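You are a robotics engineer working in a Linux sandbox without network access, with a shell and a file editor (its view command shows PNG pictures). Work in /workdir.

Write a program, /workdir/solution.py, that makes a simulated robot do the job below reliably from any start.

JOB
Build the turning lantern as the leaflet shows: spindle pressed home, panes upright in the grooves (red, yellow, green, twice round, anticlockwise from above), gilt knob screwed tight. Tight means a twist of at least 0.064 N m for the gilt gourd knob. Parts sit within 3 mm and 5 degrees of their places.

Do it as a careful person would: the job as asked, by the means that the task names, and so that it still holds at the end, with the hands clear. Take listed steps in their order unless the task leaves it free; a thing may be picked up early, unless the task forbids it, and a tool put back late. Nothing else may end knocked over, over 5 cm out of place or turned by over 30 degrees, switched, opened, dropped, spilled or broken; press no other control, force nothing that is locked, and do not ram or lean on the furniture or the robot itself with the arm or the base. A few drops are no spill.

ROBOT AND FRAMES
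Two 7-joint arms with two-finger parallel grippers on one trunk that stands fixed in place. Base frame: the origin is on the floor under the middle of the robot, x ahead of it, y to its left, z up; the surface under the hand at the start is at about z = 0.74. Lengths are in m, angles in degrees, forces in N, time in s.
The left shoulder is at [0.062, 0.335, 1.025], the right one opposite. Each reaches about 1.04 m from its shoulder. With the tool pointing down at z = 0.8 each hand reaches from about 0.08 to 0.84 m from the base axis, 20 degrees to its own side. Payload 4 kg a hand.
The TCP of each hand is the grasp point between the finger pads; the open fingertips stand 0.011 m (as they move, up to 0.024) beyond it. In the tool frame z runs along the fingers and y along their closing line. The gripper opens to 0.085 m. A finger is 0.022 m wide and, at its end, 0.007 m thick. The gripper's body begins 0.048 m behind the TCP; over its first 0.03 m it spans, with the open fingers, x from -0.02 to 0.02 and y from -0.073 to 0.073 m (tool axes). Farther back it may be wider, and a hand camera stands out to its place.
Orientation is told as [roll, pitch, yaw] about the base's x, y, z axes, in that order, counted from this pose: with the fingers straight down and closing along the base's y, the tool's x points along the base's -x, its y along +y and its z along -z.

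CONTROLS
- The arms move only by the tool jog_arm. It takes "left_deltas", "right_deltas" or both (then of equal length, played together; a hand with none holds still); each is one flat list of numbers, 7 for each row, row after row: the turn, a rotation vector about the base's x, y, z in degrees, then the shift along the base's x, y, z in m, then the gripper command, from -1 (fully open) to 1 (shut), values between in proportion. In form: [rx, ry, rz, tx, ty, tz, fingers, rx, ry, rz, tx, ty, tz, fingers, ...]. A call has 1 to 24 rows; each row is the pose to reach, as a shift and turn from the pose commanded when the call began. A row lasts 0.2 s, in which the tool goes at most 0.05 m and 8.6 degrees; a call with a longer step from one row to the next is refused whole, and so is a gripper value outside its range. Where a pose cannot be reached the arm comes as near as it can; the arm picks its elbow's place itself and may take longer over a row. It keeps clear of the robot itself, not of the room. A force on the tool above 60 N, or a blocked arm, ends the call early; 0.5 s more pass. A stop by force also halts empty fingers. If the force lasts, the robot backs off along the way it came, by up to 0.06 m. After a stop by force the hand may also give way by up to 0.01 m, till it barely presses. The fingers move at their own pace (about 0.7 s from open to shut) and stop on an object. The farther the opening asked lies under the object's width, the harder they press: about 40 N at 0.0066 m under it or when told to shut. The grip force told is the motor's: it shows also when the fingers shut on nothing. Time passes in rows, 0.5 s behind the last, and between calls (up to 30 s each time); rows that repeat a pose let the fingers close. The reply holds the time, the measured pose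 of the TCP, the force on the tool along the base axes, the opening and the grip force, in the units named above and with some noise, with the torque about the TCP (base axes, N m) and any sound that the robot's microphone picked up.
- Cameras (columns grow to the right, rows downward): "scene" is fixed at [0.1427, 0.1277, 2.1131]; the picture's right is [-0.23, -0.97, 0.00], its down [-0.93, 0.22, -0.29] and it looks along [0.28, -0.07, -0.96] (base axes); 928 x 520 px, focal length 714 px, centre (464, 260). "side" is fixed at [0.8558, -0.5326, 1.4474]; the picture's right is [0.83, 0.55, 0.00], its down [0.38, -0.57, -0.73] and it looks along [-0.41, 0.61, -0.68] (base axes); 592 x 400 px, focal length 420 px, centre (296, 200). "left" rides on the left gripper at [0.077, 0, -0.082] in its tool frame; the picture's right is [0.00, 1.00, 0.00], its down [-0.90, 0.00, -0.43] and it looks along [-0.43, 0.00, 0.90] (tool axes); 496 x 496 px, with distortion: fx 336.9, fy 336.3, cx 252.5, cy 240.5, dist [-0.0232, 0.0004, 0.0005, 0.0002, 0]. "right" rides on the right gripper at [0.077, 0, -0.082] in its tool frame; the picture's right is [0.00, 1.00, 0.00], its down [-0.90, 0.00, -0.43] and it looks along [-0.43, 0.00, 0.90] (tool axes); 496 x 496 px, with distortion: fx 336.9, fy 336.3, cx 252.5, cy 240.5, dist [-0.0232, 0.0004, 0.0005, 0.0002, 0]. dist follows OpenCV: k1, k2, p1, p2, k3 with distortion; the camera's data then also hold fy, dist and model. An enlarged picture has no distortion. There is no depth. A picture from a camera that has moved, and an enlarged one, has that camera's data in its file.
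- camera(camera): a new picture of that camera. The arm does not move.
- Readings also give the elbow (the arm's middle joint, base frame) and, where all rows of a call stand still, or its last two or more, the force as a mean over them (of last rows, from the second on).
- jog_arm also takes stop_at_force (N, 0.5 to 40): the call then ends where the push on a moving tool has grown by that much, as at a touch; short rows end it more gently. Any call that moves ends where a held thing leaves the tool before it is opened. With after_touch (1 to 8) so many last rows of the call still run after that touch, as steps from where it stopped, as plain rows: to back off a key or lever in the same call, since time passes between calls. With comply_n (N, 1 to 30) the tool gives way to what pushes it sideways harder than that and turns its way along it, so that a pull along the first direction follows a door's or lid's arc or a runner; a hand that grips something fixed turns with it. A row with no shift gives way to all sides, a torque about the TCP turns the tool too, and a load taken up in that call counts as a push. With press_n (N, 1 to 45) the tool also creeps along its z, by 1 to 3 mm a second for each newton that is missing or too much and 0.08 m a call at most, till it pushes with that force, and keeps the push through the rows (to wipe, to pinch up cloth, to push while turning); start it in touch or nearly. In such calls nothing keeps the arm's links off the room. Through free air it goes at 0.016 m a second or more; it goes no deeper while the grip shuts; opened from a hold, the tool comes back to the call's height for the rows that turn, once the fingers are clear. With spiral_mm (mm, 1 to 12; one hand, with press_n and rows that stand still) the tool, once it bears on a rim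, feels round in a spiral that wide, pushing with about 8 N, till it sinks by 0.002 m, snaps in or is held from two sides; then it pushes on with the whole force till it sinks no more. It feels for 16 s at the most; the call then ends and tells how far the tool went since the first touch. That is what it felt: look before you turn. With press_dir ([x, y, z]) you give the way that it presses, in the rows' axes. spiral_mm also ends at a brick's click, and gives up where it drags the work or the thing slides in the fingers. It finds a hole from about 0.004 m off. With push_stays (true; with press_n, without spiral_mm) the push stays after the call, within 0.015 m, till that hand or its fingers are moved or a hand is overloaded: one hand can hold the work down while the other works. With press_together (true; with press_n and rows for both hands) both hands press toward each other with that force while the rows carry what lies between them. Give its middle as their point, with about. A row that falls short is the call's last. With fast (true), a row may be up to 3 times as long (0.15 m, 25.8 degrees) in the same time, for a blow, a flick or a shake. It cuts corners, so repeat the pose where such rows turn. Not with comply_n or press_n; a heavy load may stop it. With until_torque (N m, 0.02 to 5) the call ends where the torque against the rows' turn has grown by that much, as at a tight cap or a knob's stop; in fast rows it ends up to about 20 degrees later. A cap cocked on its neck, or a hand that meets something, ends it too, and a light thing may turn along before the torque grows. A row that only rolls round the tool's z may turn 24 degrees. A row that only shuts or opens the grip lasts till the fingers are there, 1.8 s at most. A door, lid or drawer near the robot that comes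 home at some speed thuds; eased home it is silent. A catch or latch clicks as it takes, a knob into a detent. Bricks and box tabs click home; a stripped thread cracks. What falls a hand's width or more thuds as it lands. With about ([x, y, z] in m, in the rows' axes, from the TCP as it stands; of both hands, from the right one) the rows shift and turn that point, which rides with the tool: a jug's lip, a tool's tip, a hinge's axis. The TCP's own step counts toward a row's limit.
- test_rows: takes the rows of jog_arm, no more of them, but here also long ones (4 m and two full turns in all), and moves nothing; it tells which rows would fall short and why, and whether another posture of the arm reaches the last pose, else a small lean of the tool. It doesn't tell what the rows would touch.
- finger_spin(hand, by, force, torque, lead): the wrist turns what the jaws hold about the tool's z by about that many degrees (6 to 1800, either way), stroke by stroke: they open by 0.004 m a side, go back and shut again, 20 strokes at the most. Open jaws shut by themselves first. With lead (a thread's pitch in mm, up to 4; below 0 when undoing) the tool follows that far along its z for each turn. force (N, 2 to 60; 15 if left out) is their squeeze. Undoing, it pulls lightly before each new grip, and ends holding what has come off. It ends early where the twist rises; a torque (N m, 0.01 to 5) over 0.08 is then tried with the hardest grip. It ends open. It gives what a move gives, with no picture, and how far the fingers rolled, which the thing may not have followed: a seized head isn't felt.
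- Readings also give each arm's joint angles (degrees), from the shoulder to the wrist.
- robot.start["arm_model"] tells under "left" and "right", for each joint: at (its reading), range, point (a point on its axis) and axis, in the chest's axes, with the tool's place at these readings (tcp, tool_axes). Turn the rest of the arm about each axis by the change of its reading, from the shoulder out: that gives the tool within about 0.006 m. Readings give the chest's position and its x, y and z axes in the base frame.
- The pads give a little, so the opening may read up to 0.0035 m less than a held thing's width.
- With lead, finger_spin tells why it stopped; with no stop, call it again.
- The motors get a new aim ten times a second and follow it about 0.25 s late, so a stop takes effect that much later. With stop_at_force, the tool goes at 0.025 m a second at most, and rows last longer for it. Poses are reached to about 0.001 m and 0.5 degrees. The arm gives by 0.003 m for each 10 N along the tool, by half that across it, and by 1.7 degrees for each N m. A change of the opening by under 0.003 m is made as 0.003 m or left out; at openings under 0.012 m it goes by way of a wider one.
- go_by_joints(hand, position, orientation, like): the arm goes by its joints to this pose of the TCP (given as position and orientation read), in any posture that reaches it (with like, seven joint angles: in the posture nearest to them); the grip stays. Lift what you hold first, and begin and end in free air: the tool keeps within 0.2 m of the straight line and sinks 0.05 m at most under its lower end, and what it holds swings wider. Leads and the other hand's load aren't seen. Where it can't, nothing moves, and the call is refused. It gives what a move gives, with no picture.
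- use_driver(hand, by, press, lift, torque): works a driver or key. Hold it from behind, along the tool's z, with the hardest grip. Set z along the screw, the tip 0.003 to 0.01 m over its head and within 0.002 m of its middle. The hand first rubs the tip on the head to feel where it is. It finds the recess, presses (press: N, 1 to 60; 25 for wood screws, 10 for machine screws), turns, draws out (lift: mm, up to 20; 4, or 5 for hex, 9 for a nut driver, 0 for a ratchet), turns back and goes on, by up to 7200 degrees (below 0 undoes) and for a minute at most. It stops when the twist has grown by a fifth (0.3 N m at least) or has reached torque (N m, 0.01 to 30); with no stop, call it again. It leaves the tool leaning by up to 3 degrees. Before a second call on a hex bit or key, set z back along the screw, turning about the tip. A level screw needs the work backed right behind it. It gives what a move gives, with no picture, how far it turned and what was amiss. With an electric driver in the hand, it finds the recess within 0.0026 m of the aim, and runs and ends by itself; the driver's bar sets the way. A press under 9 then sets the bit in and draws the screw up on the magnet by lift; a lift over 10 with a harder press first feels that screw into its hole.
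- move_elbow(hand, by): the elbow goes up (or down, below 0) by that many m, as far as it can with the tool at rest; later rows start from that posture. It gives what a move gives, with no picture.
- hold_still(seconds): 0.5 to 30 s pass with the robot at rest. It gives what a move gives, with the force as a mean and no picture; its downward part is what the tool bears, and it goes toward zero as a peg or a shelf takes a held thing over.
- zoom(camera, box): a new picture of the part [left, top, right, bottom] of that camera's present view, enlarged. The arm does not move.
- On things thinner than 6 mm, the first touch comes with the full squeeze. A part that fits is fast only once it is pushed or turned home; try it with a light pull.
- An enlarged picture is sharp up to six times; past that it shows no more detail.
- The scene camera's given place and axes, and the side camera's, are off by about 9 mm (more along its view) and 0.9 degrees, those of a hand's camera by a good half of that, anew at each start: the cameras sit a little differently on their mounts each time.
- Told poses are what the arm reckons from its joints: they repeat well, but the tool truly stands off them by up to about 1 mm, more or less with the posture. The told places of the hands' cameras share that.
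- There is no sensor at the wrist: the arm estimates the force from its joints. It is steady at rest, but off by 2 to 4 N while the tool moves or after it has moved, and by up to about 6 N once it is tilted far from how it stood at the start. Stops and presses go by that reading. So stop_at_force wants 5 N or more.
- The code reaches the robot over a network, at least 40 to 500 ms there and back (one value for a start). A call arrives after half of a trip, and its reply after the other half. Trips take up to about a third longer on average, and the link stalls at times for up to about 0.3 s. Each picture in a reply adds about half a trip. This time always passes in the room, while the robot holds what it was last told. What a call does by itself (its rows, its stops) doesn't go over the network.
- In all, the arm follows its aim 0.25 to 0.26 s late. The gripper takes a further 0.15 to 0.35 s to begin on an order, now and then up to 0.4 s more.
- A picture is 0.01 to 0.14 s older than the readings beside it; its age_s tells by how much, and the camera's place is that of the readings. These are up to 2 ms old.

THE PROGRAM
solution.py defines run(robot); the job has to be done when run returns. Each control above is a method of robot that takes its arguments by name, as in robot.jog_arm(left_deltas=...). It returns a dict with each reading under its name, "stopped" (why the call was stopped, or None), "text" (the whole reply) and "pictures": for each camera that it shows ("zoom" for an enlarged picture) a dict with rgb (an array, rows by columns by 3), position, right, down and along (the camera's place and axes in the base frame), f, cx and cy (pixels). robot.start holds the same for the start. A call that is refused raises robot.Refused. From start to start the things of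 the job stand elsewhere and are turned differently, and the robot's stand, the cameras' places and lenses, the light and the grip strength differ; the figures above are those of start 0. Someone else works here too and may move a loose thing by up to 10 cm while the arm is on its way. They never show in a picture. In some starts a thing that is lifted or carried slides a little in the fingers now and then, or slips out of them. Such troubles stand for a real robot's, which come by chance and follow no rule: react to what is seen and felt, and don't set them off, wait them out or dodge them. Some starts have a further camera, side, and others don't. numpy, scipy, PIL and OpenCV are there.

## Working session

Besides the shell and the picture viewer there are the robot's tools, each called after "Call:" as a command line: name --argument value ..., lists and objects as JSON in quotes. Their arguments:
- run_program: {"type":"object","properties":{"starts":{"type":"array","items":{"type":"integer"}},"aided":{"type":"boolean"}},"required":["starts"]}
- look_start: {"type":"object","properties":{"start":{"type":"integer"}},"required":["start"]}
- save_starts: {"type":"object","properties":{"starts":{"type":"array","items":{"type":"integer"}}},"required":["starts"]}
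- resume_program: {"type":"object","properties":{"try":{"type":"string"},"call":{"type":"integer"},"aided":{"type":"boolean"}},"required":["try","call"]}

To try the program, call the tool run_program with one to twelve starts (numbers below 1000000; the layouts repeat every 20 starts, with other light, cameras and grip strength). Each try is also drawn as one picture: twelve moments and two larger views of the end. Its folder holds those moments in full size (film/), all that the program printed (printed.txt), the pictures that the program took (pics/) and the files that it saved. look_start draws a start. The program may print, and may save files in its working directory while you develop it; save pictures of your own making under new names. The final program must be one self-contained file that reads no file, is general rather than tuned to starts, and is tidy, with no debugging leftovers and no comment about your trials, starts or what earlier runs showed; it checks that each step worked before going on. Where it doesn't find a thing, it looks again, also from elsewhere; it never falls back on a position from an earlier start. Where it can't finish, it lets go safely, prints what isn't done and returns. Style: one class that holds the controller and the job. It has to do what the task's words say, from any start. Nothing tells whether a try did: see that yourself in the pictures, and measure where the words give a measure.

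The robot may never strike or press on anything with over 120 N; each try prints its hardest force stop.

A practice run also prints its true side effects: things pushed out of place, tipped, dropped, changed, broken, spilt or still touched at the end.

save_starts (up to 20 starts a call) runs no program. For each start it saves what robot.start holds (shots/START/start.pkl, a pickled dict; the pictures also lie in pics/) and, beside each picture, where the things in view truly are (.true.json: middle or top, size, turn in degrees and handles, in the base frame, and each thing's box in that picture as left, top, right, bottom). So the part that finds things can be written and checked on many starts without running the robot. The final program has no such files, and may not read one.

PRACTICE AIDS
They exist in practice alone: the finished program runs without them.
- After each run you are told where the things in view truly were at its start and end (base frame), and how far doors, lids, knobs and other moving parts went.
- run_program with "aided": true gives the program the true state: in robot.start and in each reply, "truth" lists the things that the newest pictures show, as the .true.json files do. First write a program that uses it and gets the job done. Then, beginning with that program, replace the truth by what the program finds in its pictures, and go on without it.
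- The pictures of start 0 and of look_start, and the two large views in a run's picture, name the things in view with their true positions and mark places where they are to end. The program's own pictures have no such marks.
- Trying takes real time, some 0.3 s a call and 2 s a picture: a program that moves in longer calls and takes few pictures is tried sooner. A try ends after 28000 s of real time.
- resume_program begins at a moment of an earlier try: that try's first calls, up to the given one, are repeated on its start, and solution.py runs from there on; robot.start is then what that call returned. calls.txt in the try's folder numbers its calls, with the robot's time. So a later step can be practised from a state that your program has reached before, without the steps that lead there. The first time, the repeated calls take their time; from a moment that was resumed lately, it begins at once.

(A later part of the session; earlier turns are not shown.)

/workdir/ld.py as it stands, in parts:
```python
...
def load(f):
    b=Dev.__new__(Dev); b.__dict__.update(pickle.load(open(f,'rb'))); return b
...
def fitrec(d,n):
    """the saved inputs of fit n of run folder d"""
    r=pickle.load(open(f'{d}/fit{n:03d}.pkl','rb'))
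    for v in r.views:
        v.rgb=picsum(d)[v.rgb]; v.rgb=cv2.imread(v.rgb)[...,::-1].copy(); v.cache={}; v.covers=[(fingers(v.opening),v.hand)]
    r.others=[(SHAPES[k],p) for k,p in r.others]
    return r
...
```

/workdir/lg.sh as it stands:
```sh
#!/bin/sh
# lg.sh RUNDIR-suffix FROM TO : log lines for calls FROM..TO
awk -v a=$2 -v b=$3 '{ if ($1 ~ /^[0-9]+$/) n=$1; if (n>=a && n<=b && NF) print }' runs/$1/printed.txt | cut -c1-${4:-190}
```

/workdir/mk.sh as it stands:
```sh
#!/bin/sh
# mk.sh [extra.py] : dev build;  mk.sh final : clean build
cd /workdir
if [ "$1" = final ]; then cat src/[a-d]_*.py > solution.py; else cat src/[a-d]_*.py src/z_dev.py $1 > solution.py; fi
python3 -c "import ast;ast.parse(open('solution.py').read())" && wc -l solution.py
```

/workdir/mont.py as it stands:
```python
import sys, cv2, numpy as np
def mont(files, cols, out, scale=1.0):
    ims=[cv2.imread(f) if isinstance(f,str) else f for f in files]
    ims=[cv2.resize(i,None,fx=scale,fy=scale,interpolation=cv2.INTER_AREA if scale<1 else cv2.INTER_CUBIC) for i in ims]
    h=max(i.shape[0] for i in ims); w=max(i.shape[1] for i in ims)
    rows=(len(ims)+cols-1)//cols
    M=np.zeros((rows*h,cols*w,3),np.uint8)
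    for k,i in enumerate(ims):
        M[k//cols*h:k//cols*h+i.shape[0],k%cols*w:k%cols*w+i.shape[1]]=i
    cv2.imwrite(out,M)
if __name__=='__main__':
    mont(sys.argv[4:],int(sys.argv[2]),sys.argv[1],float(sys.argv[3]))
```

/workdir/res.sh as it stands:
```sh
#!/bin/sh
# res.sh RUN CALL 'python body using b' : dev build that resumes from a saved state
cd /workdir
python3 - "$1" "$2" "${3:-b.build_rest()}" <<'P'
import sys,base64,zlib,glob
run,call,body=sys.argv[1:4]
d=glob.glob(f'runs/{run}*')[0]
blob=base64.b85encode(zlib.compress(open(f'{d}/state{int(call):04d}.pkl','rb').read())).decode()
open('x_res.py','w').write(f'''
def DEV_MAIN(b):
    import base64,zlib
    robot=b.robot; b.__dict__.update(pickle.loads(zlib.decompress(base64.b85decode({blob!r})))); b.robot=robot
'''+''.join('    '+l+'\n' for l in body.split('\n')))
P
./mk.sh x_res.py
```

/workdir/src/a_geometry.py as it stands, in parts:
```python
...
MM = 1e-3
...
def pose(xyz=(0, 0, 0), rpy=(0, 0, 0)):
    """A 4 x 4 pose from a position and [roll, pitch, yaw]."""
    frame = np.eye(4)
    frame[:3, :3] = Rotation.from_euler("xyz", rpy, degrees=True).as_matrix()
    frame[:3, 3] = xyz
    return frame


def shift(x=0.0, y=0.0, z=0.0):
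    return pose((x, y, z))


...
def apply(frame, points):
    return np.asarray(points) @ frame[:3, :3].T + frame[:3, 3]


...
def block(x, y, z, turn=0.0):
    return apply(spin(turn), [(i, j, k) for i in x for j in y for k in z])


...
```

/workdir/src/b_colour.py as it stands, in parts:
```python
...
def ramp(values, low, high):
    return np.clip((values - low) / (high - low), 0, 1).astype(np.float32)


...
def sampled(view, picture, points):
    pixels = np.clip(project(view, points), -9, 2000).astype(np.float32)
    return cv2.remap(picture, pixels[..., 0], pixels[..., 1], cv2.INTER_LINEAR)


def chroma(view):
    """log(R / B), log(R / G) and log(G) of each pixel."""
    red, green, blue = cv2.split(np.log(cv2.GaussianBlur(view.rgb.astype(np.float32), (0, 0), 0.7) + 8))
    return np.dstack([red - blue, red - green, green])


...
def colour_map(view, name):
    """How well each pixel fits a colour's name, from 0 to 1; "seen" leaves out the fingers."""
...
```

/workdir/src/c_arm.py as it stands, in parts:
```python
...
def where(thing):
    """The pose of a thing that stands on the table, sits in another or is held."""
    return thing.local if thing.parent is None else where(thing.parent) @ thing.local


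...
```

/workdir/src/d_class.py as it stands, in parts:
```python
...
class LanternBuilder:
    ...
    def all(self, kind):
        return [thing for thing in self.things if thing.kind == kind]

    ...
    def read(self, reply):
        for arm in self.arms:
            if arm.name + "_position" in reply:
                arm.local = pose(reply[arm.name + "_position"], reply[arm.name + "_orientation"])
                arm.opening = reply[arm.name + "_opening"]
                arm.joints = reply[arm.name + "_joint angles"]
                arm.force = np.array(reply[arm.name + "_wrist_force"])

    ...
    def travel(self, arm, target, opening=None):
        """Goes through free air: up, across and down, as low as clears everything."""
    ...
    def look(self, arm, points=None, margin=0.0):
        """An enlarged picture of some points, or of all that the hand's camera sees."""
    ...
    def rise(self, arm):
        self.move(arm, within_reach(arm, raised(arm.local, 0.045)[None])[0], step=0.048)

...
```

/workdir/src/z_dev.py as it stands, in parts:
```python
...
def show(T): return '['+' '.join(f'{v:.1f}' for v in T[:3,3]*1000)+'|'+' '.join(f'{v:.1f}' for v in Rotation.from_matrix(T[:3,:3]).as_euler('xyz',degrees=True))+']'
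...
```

View /workdir/v/m.jpg

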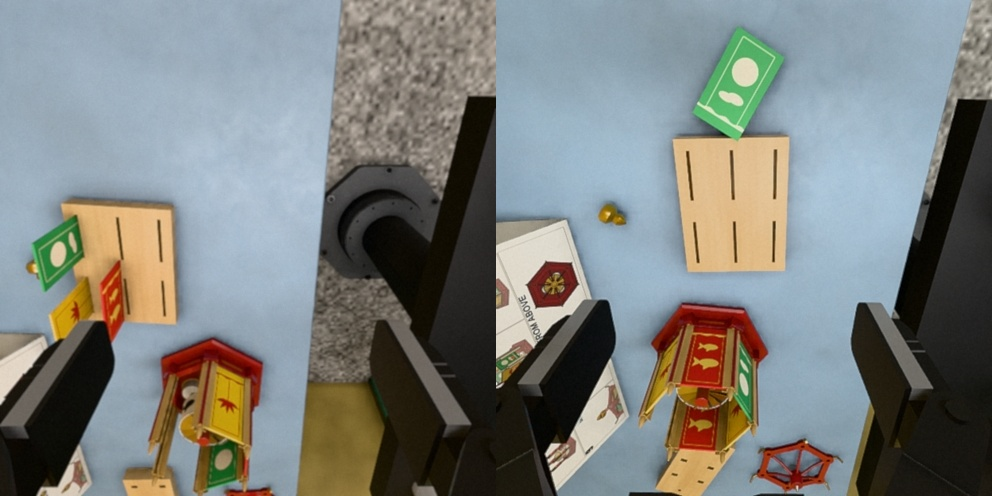

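View /workdir/start0/pics/000_scene.png

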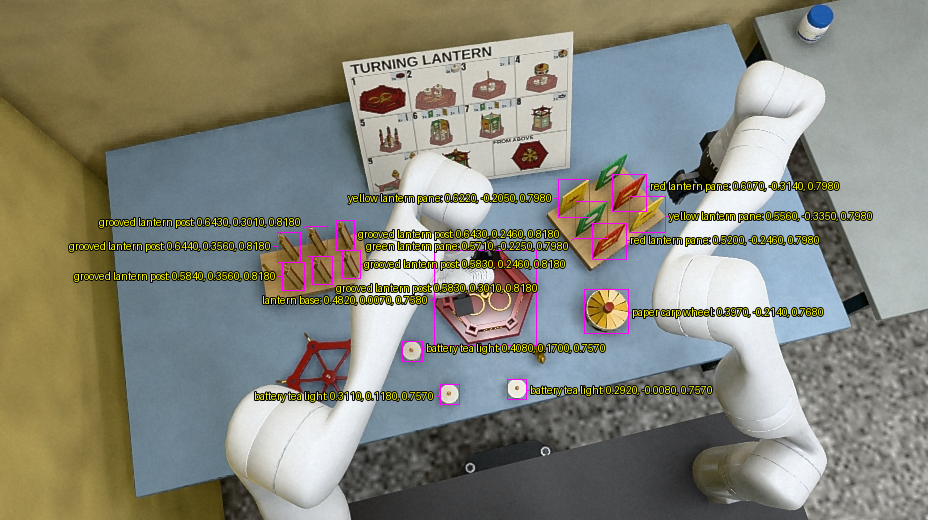

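```bash
cd /workdir && ./mk.sh && grep -a "fit#" runs/020_start36/printed.txt | grep -a pane | cut -c1-150 | head -30; ./lg.sh 020_start28 336 346 170; ./lg.sh 019_start24 286 300 170
```

```text
1558 solution.py
 235  508.0   fit#90 pane rack [693.3 -308.3 740.0|0.0 0.0 22.3] step [3.7, 0.4, 0.0, 0.0, 0.0, 0.3] sup 0.65 n500 t0.4
 235  508.0   fit#91 pane rack [693.3 -308.3 740.0|0.0 0.0 22.3] step [3.8, -1.8, 0.0, 0.0, 0.0, 0.3] sup 0.66 n500 t0.2
 237  512.7   fit#92 pane [671.3 -265.8 744.0|1.8 0.0 112.2] step [-0.4, 4.2, 0.0, 1.8, 0.0, -0.1] sup 0.92 n473 t0.4
 245  525.7   fit#93 pane rack [672.8 -311.0 740.0|0.0 0.0 23.6] step [0.1, -1.1, 0.0, 0.0, 0.0, 1.2] sup 0.48 n500 t0.4
 245  525.7   fit#94 pane rack [672.8 -311.0 740.0|0.0 0.0 23.6] step [-1.4, 0.6, 0.0, 0.0, 0.0, 1.6] sup 0.49 n500 t0.2
 247  530.4   fit#95 pane [603.3 -289.1 744.0|2.3 0.1 113.6] step [-0.2, -0.1, 0.0, 2.3, 0.1, 0.0] sup 0.83 n500 t0.4
 255  542.1   fit#99 pane HELD [0.2 0.3 -105.6|-0.1 -0.2 0.0] step [-0.1, 0.5, 0.4, -0.1, -0.2, 0.0] sup 0.82 n922 t0.5
 255  542.1   fit#100 pane HELD [-0.1 0.3 -104.3|-0.1 -0.4 0.1] step [-0.7, 0.4, 1.7, -0.1, -0.4, 0.1] sup 0.83 n925 t0.5
 261  558.5   fit#101 pane [516.7 -80.6 774.2|-0.2 0.0 149.4] step [0.0, 0.2, -1.4, -0.2, 0.0, 0.0] sup 0.84 n339 t0.4
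 263  563.1   fit#102 pane [641.3 -377.4 744.0|2.3 0.0 113.7] step [-0.1, 0.5, 0.0, 2.3, 0.0, 0.1] sup 0.80 n500 t0.3
 271  576.2   fit#106 pane HELD [0.4 0.4 -104.8|-0.1 0.2 -0.1] step [0.7, 0.5, 1.2, -0.1, 0.2, -0.1] sup 0.75 n924 t0.4
 271  576.2   fit#107 pane HELD [-0.7 0.3 -100.0|0.0 -0.6 -0.1] step [-1.7, 0.2, 6.1, 0.0, -0.6, -0.1] sup 0.78 n923 t0.4
 277  592.4   fit#108 pane [517.9 32.3 776.3|-0.2 -0.3 -150.5] step [-0.1, -0.3, 0.7, -0.2, -0.3, -0.2] sup 0.93 n411 t0.4
 279  598.0   fit#109 pane [653.0 -265.5 743.5|-4.1 -0.1 113.6] step [2.9, -1.3, 0.0, -4.1, -0.1, -0.2] sup 0.89 n500 t0.3
 287  609.6   fit#113 pane HELD [-0.2 0.3 -106.2|-0.1 0.3 -0.2] step [0.2, 0.5, -0.1, -0.1, 0.3, -0.2] sup 0.79 n925 t0.4
 287  609.6   fit#114 pane HELD [0.1 0.3 -107.5|-0.2 0.3 -0.2] step [0.6, 0.6, -1.5, -0.2, 0.3, -0.2] sup 0.80 n922 t0.4
 293  625.9   fit#115 pane [485.0 -23.9 775.5|-0.1 -0.0 89.5] step [-0.0, 0.3, -0.1, -0.1, -0.0, -0.2] sup 0.83 n367 t0.4
 295  630.8   fit#116 pane [691.4 -355.3 744.0|2.0 0.0 113.6] step [-1.8, 1.2, 0.0, 2.0, 0.0, 0.0] sup 0.77 n500 t0.4
 303  643.0   fit#120 pane HELD [-0.2 0.3 -105.7|-0.1 -0.2 0.1] step [-0.5, 0.5, 0.3, -0.1, -0.2, 0.1] sup 0.80 n925 t0.4
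 303  643.0   fit#121 pane HELD [-0.5 0.3 -104.4|-0.1 -0.4 0.1] step [-1.2, 0.4, 1.7, -0.1, -0.4, 0.1] sup 0.80 n927 t0.4
 309  659.6   fit#122 pane [582.9 31.4 776.6|-0.3 -0.0 149.2] step [-0.1, -0.4, 1.0, -0.3, -0.0, 0.0] sup 0.84 n437 t0.4
 311  664.8   fit#123 pane [703.5 -245.5 744.0|-2.5 0.1 113.5] step [-0.8, 0.4, 0.0, -2.5, 0.1, -0.1] sup 0.81 n500 t0.3
 319  677.9   fit#127 pane HELD [0.2 0.3 -105.5|-0.1 0.1 0.1] step [0.4, 0.5, 0.6, -0.1, 0.1, 0.1] sup 0.76 n922 t0.5
 319  677.9   fit#128 pane HELD [-0.2 0.3 -103.6|-0.1 -0.2 0.1] step [-0.5, 0.4, 2.4, -0.1, -0.2, 0.1] sup 0.76 n925 t0.4
 325  694.3   fit#129 pane [582.2 -82.2 776.1|-0.1 -0.3 -150.7] step [-0.1, 0.8, 0.5, -0.1, -0.3, -0.1] sup 0.91 n428 t0.5
 327  700.0   fit#130 pane [741.6 -333.2 744.0|1.7 -0.0 113.3] step [0.1, 0.3, 0.0, 1.7, -0.1, -0.3] sup 0.90 n472 t0.3
 335  713.5   fit#134 pane HELD [0.3 0.3 -106.1|-0.2 -0.1 -0.2] step [0.3, 0.5, -0.1, -0.2, -0.1, -0.2] sup 0.78 n923 t0.5
 335  713.5   fit#135 pane HELD [-1.2 0.2 -99.2|0.0 -1.0 -0.1] step [-2.9, 0.1, 6.8, 0.0, -1.0, -0.1] sup 0.79 n927 t0.5
 341  730.5   fit#136 pane [614.1 -25.6 776.3|-0.1 -0.5 89.7] step [-0.3, 0.4, 0.7, -0.1, -0.5, 0.4] sup 0.87 n427 t0.4
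 336  704.5   jog r 10  [465.5 -5.7 1007.8|0.0 4.8 -134.2] w2.7 F [-1.7, 1.7, 0.6] j3 -48 j7 -13 
TROUBLE the pane does not go in
 337  705.5   jog r 2  [465.5 -6.5 1053.0|0.0 4.9 -134.2] w2.7 F [-3.3, 0.5, -1.3] j3 -48 j7 -11 
 338  706.9   jog l 3  [459.9 399.9 1099.9|-0.2 -0.1 -90.0] w85.3 F [0.8, 0.4, 1.3] j3 8 j7 -77 
 339  711.8   jog r 21  [460.6 -399.2 1099.8|0.0 0.0 90.2] w2.7 F [-2.5, 1.6, 0.2] j3 -17 j7 -84 
 342  711.8 SURVEY leaflet [715.0 0.0 740.0|0.0 0.0 0.0]; base [513.9 -49.8 740.0|0.0 0.0 14.9]; roof [349.0 370.0 740.0|0.0 0.0 8.0]; post rack [540.0 315.0 740.0|0.0 0.
 342  711.8 INSTALL pane
 343  721.0   jog r 5  [433.6 -309.9 1009.6|-0.1 -0.1 98.0] w85.3 F [-2.0, 0.8, 1.4] j3 -22 j7 -90 
 343  721.0      {'heard': 'thud'}
TROUBLE the pane slipped out of the fingers
Traceback (most recent call last):
  File "solution.py", line 1565, in DEV_MAIN
    b.install(part)
    ~~~~~~~~~^^^^^^
  File "solution.py", line 1546, in install
    s.log('INSTALL',part.kind); s.save(); return super().install(part)
                                                 ~~~~~~~~~~~~~~~^^^^^^
  File "solution.py", line 1449, in install
    arm = self.fetch(part)
  File "solution.py", line 1305, in fetch
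    self.locate_rack(arm, part.parent)
    ~~~~~~~~~~~~~~~~^^^^^^^^^^^^^^^^^^
  File "solution.py", line 1034, in locate_rack
    self.travel(arm, stands[self.rate(arm, stands, 0.085).argmax()], 0.085)
    ~~~~~~~~~~~^^^^^^^^^^^^^^^^^^^^^^^^^^^^^^^^^^^^^^^^^^^^^^^^^^^^^^^^^^^^
  File "solution.py", line 878, in travel
    if self.follow(arm, frames):
       ~~~~~~~~~~~^^^^^^^^^^^^^
  File "solution.py", line 803, in follow
    self.lose(arm)
    ~~~~~~~~~^^^^^
  File "solution.py", line 827, in lose
    raise RuntimeError(f"the {part.kind} slipped out of the fingers")
RuntimeError: the pane slipped out of the fingers
During handling of the above exception, another exception occurred:
Traceback (most recent call last):
  File "solution.py", line 1552, in run
    DEV_MAIN(b)
    ~~~~~~~~^^^
  File "solution.py", line 1570, in DEV_MAIN
    b.log('LOST', part.kind, show(part.lost_at), 'home', show(part.home.pose)); b.save()
                                  ^^^^^^^^^^^^
AttributeError: 'types.SimpleNamespace' object has no attribute 'lost_at'
 286  626.0   jog r 2  [558.6 86.9 927.1|-0.2 -0.3 -55.6] w14.8 F [0.7, -1.5, 0.4] j3 -51 j7 67 
 287  626.0   fit#118 pane [558.0 87.1 776.3|-0.4 -0.3 124.5] step [-0.2, -0.6, 0.7, -0.4, -0.3, -0.0] sup 0.90 n421 t0.4
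 287  626.0 SEATED pane 4
 287  626.0 INSTALL pane
 288  630.6   jog r 15  [603.3 -259.4 887.4|-0.0 -0.1 -76.2] w22.0 F [0.5, -0.8, 1.1] j3 -52 j7 67 
 289  630.6   fit#119 pane [602.2 -259.7 744.0|2.1 0.0 103.6] step [-0.3, 1.2, 0.0, 2.1, 0.0, -0.2] sup 0.83 n500 t0.3
 290  632.5   jog r 2  [601.9 -259.5 881.7|-0.0 -0.1 -76.2] w22.0 F [1.2, -0.5, 0.7] j3 -52 j7 67 
 291  634.9   jog r 8 {'stop_at_force': 9} [602.9 -259.8 850.0|-0.2 0.2 -76.5] w22.0 F [0.8, -0.3, 1.9] j3 -50 j7 66 
 292  636.7   jog r 2  [602.9 -259.8 849.9|-0.2 0.2 -76.5] w2.8 F [0.7, -0.1, 2.0] j3 -50 j7 65 
 293  638.5   jog r 5  [602.5 -260.0 874.3|-0.2 0.2 -76.5] w2.8 F [-0.2, -1.2, 0.2] j3 -52 j7 66 
 294  640.6   jog r 22  [598.1 -245.2 1030.8|-0.1 0.1 -80.2] w0.0 F [1.6, -1.7, 0.8] j3 -55 j7 68 STOP  row 6 (right hand): the held thing left the tool;
 294  640.6      {'heard': 'thud'}
TROUBLE the pane slipped out of the fingers
 295  641.8   jog r 2  [597.6 -245.2 1076.2|0.0 0.1 -80.2] w0.0 F [-0.4, -1.3, 0.6] j3 -55 j7 70 
 296  643.1   jog l 3  [459.6 399.8 1100.1|0.0 0.1 -90.1] w85.2 F [0.2, 0.6, -0.7] j3 -8 j7 -81 
 297  648.4   jog r 22  [481.0 -376.5 1096.3|-0.2 0.0 119.3] w85.2 F [0.7, 0.5, 0.2] j3 -23 j7 -60 
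 298  650.4   jog r 6  [460.6 -399.5 1100.2|0.1 0.1 90.1] w85.2 F [1.1, -1.9, 0.7] j3 -16 j7 -84 
```

```bash
cd /workdir && ls runs/020_start36/state* runs/020_start30/state* runs/020_start37/state* runs/020_start35/state* | tr '\n' ' '; ls runs/020_start36/*.png; python3 - <<'P'
from ld import *
b=load('runs/020_start30/state0289.pkl')
for t in b.things: print(t.kind, None if t.local is None else show(where(t)), t.seat, getattr(t,'colour',None))
P
```

```text
runs/020_start30/state0035.pkl runs/020_start30/state0042.pkl runs/020_start30/state0048.pkl runs/020_start30/state0062.pkl runs/020_start30/state0076.pkl runs/020_start30/state0096.pkl runs/020_start30/state0124.pkl runs/020_start30/state0140.pkl runs/020_start30/state0155.pkl runs/020_start30/state0169.pkl runs/020_start30/state0184.pkl runs/020_start30/state0199.pkl runs/020_start30/state0213.pkl runs/020_start30/state0228.pkl runs/020_start30/state0248.pkl runs/020_start30/state0264.pkl runs/020_start30/state0281.pkl runs/020_start30/state0289.pkl runs/020_start30/state0295.pkl runs/020_start30/state0305.pkl runs/020_start30/state0323.pkl runs/020_start30/state0340.pkl runs/020_start30/state0348.pkl runs/020_start30/state0354.pkl runs/020_start30/state0368.pkl runs/020_start35/state0035.pkl runs/020_start35/state0050.pkl runs/020_start35/state0064.pkl runs/020_start35/state0078.pkl runs/020_start35/state0097.pkl runs/020_start35/state0112.pkl runs/020_start35/state0127.pkl runs/020_start35/state0141.pkl runs/020_start35/state0156.pkl runs/020_start35/state0170.pkl runs/020_start35/state0185.pkl runs/020_start35/state0200.pkl runs/020_start35/state0220.pkl runs/020_start35/state0237.pkl runs/020_start35/state0253.pkl runs/020_start35/state0269.pkl runs/020_start35/state0286.pkl runs/020_start35/state0302.pkl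 runs/020_start35/state0318.pkl runs/020_start36/state0035.pkl runs/020_start36/state0049.pkl runs/020_start36/state0063.pkl runs/020_start36/state0079.pkl runs/020_start36/state0128.pkl runs/020_start36/state0143.pkl runs/020_start36/state0158.pkl runs/020_start36/state0173.pkl runs/020_start36/state0188.pkl runs/020_start36/state0202.pkl runs/020_start36/state0217.pkl runs/020_start36/state0232.pkl runs/020_start36/state0261.pkl runs/020_start36/state0277.pkl runs/020_start36/state0293.pkl runs/020_start36/state0309.pkl runs/020_start36/state0325.pkl runs/020_start36/state0341.pkl runs/020_start36/state0356.pkl runs/020_start37/state0035.pkl runs/020_start37/state0049.pkl runs/020_start37/state0063.pkl runs/020_start37/state0078.pkl runs/020_start37/state0105.pkl runs/020_start37/state0120.pkl runs/020_start37/state0136.pkl runs/020_start37/state0150.pkl runs/020_start37/state0165.pkl runs/020_start37/state0180.pkl runs/020_start37/state0194.pkl runs/020_start37/state0209.pkl runs/020_start37/state0229.pkl runs/020_start37/state0246.pkl runs/020_start37/state0262.pkl runs/020_start37/state0278.pkl runs/020_start37/state0295.pkl runs/020_start37/state0302.pkl runs/020_start37/state0309.pkl runs/020_start37/state0319.pkl runs/020_start37/state0333.pkl runs/020_start36/film.png
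leaflet [815.0 115.0 740.0|0.0 0.0 -2.0] None None
base [534.4 5.3 740.0|0.0 0.0 115.9] None None
roof [466.0 421.0 740.0|0.0 0.0 36.0] None None
post rack [680.5 346.7 740.0|0.0 0.0 2.0] None None
pane rack [645.5 -237.7 740.0|0.0 0.0 -3.8] None None
wheel [535.4 5.2 800.0|-0.2 -0.3 55.8] 0 None
tea light [517.5 -20.0 755.0|-0.1 0.5 25.9] 1 None
tea light [521.4 32.6 755.0|-0.4 0.0 56.2] 0 None
tea light [563.4 2.5 755.0|-0.4 0.3 -108.8] 2 None
knob [775.0 -236.0 740.0|0.0 0.0 0.0] None None
spindle [533.4 5.8 755.7|0.5 0.3 -94.1] 0 None
post [529.2 -70.1 756.0|0.0 -0.3 -93.9] 2 None
post [466.8 -27.5 756.0|0.1 -0.1 -153.8] 1 None
post [472.2 47.2 756.0|-0.3 0.3 146.0] 0 None
post [596.4 -36.9 756.0|0.1 0.1 -33.6] 3 None
post [602.2 38.0 756.0|0.1 0.1 26.6] 4 None
post [540.1 80.2 756.0|-0.3 -0.1 86.4] 5 None
pane [471.0 10.1 775.6|-0.9 1.1 86.0] 0 red
pane [497.8 -48.7 775.6|0.2 0.2 145.6] 1 yellow
pane [506.0 64.0 775.6|-0.1 -0.0 -154.3] 5 green
pane None None red
pane [703.6 -193.5 744.0|0.0 0.0 86.2] None None
pane [697.2 -289.3 744.0|0.0 0.0 86.2] None None
```

```bash
cd /workdir && cat > x_body.txt <<'E'
arm=b.arms[1]; L=b.arms[0]
part=[p for p in b.all('pane') if p.local is None][0]
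b.rise(arm)
def dump(name,views):
    pickle.dump([Record(rgb=v.rgb,frame=v.frame,f=v.f,centre=v.centre,hand=v.hand,tint=v.tint,opening=v.opening) for v in views],open(name,'wb'))
def views(centre,half,rolls,lean,h):
    out=[]
    for roll in rolls:
        bearing=np.degrees(np.arctan2(*(centre-arm.shoulder)[1::-1]))
        hand=pose(centre,(0,0,bearing+180+roll))@pose(rpy=(0,-lean,0))@shift(-0.05,0,h)
        b.travel(arm,hand,0.085)
        out.append(b.look(arm,centre+block((-half,half),(-half,half),(0,))))
    return out
c=part.lost_at[:3,3].copy(); c[2]=0.77
dump('va.pkl',views(c,0.15,(-120,-45,45,120),0,0.22))
c=where(b.base)[:3,3]+(0,0,0.09)
dump('vb.pkl',views(c,0.08,(-120,-60,0,60),25,0.2))
b.travel(arm,arm.park)
r=b.robot.test_rows(right_deltas=[0,0,0,0.1,0,0,-1, 0,0,0,0.6,0,0,-1]); print({k:v for k,v in r.items() if k!='pictures'})
print(b.robot.start['arm_model'] if 'arm_model' in b.robot.start else None)
E
./res.sh 020_start30 289 "$(cat x_body.txt)"
```

```text
1582 solution.py
```

Call:
resume_program --try "020_start30" --call 289

```text
start 30: the program ran to its end; ended at 663 s after 15 calls; force stops 0; side effects: none; picture: runs/022_start30/film.png
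truly, at the start (base frame, m): lantern base middle [0.639, 0.065, 0.758], turned 146.0 degrees; battery tea light middle [0.458, -0.016, 0.757], turned -84.0 degrees; battery tea light middle [0.449, 0.089, 0.757], turned -5.0 degrees; battery tea light middle [0.383, 0.191, 0.757], turned -105.0 degrees; paper carp wheel middle [0.476, -0.188, 0.768], turned -38.0 degrees; grooved lantern post middle [0.649, 0.403, 0.818], turned -88.0 degrees; grooved lantern post middle [0.651, 0.348, 0.818], turned -88.0 degrees; grooved lantern post middle [0.653, 0.293, 0.818], turned -88.0 degrees; grooved lantern post middle [0.709, 0.405, 0.818], turned -88.0 degrees; grooved lantern post middle [0.711, 0.35, 0.818], turned -88.0 degrees; grooved lantern post middle [0.713, 0.295, 0.818], turned -88.0 degrees; red lantern pane middle [0.596, -0.187, 0.798], turned -94.0 degrees; yellow lantern pane middle [0.589, -0.282, 0.798], turned -94.0 degrees; green lantern pane middle [0.65, -0.19, 0.798], turned -94.0 degrees; red lantern pane middle [0.644, -0.286, 0.798], turned -94.0 degrees; yellow lantern pane middle [0.705, -0.194, 0.798], turned -94.0 degrees
truly, at the end (base frame, m): lantern base middle [0.534, 0.005, 0.758], turned 146.0 degrees; battery tea light middle [0.517, -0.019, 0.772], turned -57.0 degrees; battery tea light middle [0.521, 0.032, 0.772], turned 53.0 degrees; battery tea light middle [0.564, 0.004, 0.772], turned 152.0 degrees; paper carp wheel middle [0.534, 0.005, 0.829], turned 18.0 degrees; grooved lantern post middle [0.473, 0.046, 0.828], turned 146.0 degrees; grooved lantern post middle [0.468, -0.027, 0.828], turned -154.0 degrees; grooved lantern post middle [0.529, -0.067, 0.828], turned -94.0 degrees; grooved lantern post middle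 [0.539, 0.078, 0.828], turned 86.0 degrees; grooved lantern post middle [0.599, 0.037, 0.828], turned 27.0 degrees; grooved lantern post middle [0.594, -0.035, 0.828], turned -34.0 degrees; red lantern pane middle [0.469, 0.01, 0.83], turned -94.0 degrees; yellow lantern pane middle [0.497, -0.049, 0.83], turned -34.0 degrees; green lantern pane middle [0.506, 0.064, 0.83], turned 26.0 degrees; red lantern pane middle [0.654, -0.2, 0.796], turned 173.0 degrees; yellow lantern pane middle [0.705, -0.194, 0.798], turned -94.0 degrees
```

```bash
cd /workdir && grep -av '^ *$' runs/022_start30/printed.txt | cut -c1-2200; python3 - <<'P'
from ld import *
from mont import mont
A=pickle.load(open('runs/022_start30/va.pkl','rb'))+pickle.load(open('runs/022_start30/vb.pkl','rb'))
mont([v.rgb[...,::-1].copy() for v in A],4,'v/m.jpg',0.9)
P
```

```text
 290  634.0   jog r 2  [641.7 -286.3 1055.9|0.2 0.0 86.2] w0.0 F [0.2, -0.7, 0.6] j3 20 j7 -90 
 291  635.9   jog r 5  [620.7 -330.3 989.7|0.1 0.0 65.0] w85.2 F [-0.1, -1.1, 1.5] j3 25 j7 -104 
 293  639.6   jog r 12  [679.6 -318.0 990.2|0.1 0.1 139.8] w85.2 F [-0.3, -0.3, 1.8] j3 8 j7 -38 
 295  643.9   jog r 15  [674.1 -247.6 990.0|-0.2 -0.1 -130.0] w85.2 F [0.5, -0.6, 1.2] j3 -9 j7 39 
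 297  647.7   jog r 12  [612.5 -245.3 989.9|0.0 0.0 -55.2] w85.2 F [-0.7, -1.3, 0.9] j3 -26 j7 105 
 299  653.5   jog r 22  [563.8 -152.6 990.4|-14.8 -11.9 147.6] w85.2 F [0.3, -0.5, 0.7] [10, 32, 2, 77, -21, 72, -35] 
 300  656.1   jog r 9  [547.2 -123.7 990.0|0.3 -25.1 95.7] w85.2 F [0.0, -0.2, 1.6] [15, 31, 10, 81, -32, 72, -79] 
 302  659.7   jog r 11  [593.9 -67.3 989.9|-0.3 -24.8 156.1] w85.2 F [0.9, -0.3, 2.0] [18, 63, 2, 17, -20, 118, -47] 
 304  662.4   jog r 11  [563.7 -34.1 991.8|-1.1 -21.1 178.8] w85.2 F [0.6, -1.2, 1.0] [24, 61, -6, 19, -7, 118, -31] 
Traceback (most recent call last):
  File "solution.py", line 1554, in run
    DEV_MAIN(b)
    ~~~~~~~~^^^
  File "solution.py", line 1579, in DEV_MAIN
    dump('vb.pkl',views(c,0.08,(-120,-60,0,60),25,0.2))
                  ~~~~~^^^^^^^^^^^^^^^^^^^^^^^^^^^^^^^
  File "solution.py", line 1573, in views
    b.travel(arm,hand,0.085)
    ~~~~~~~~^^^^^^^^^^^^^^^^
  File "solution.py", line 882, in travel
    raise RuntimeError(f"the {arm.name} arm fell short")
RuntimeError: the right arm fell shortTraceback (most recent call last):
  File "<stdin>", line 3, in <module>
FileNotFoundError: [Errno 2] No such file or directory: 'runs/022_start30/vb.pkl'
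```

View /workdir/v/m.jpg

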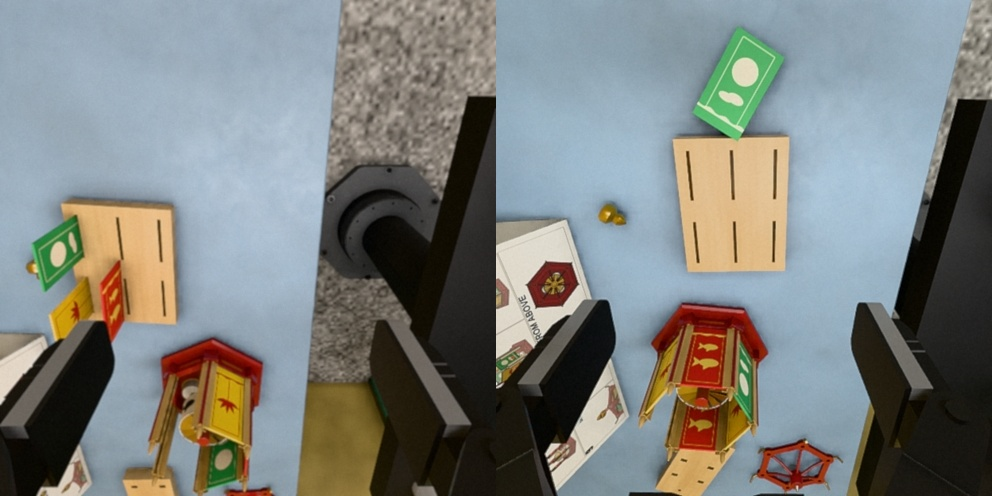

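```bash
cd /workdir && ls runs/022_start30/pics/*.png | tail -8; python3 mont.py v/m.jpg 4 0.9 $(ls runs/022_start30/pics/*zoom.png | tail -7)
```

```text
runs/022_start30/pics/333_zoom.png
runs/022_start30/pics/335_zoom.png
runs/022_start30/pics/338_zoom.png
runs/022_start30/pics/340_zoom.png
runs/022_start30/pics/343_zoom.png
runs/022_start30/pics/345_zoom.png
```

View /workdir/v/m.jpg

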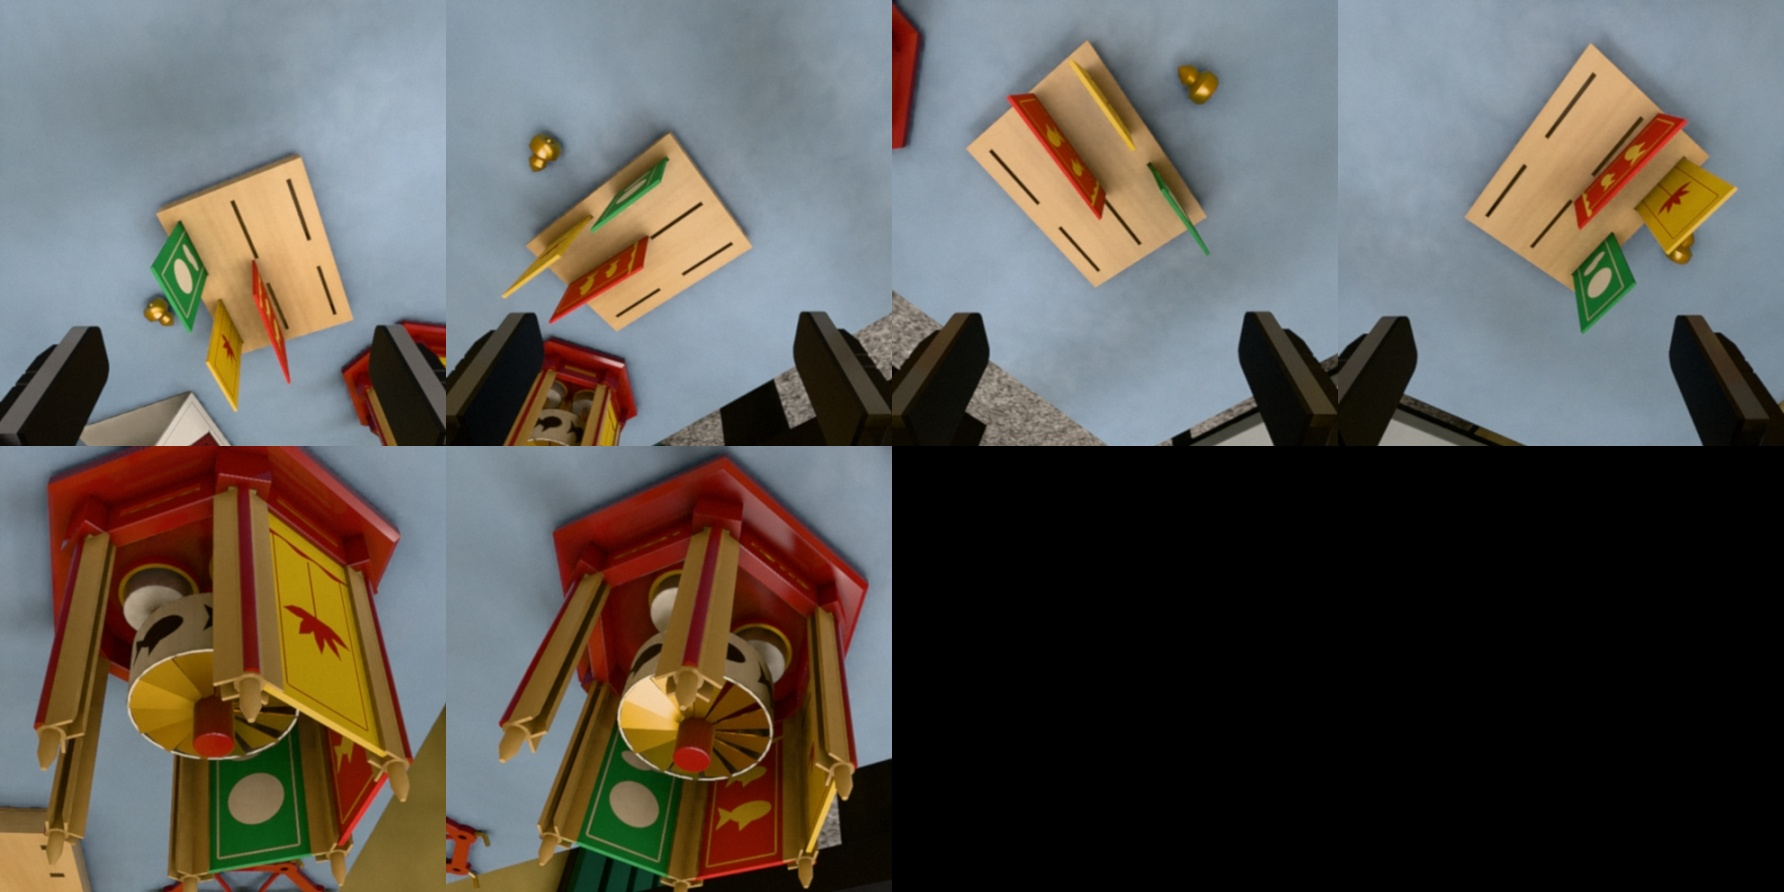

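```bash
cd /workdir && cat > t1.py <<'P'
from ld import *
from mont import mont
import re
ims=[]
for d in sorted(glob.glob('runs/020_*')):
    txt=open(d+'/printed.txt',errors='ignore').read()
    m=re.findall(r'fit#(\d+) pane rack',txt)
    if not m: continue
    r=fitrec(d,int(m[0])); v=r.views[0]
    w,red,l=cv2.split(chroma(v)-v.tint.astype(np.float32)); y=w-red
    top=apply(r.result.pose,np.array([(x,yy,22) for x in (-28,28) for yy in range(-85,86,5)])*MM)
    yy=sampled(v,y,top[None])[0]; rr=sampled(v,red,top[None])[0]
    print(d,'wood y',np.percentile(yy,[20,50]).round(2),'r',np.percentile(rr,[50]).round(2))
    Y=ramp(y,0.8,1.1)*ramp(y-1.4*red,0,0.2)*(1-colour_map(v,'green'))
    R=ramp(red-0.75*y,0.12,0.3)
    ims+=[v.rgb[...,::-1].copy(),(np.dstack([Y,colour_map(v,'green'),R])*255).astype(np.uint8)]
mont(ims,6,'v/m.jpg',0.5)
P
python3 t1.py
```

```text
runs/020_start27 wood y [0.41 0.45] r [0.32]
runs/020_start28 wood y [0.4  0.44] r [0.32]
runs/020_start29 wood y [0.43 0.46] r [0.33]
runs/020_start30 wood y [0.43 0.47] r [0.32]
runs/020_start32 wood y [0.42 0.47] r [0.34]
runs/020_start33 wood y [0.39 0.44] r [0.32]
runs/020_start34 wood y [0.43 0.46] r [0.33]
runs/020_start35 wood y [0.44 0.47] r [0.33]
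runs/020_start36 wood y [0.45 0.51] r [0.33]
runs/020_start37 wood y [0.39 0.44] r [0.32]
runs/020_start38 wood y [0.4  0.45] r [0.32]
```

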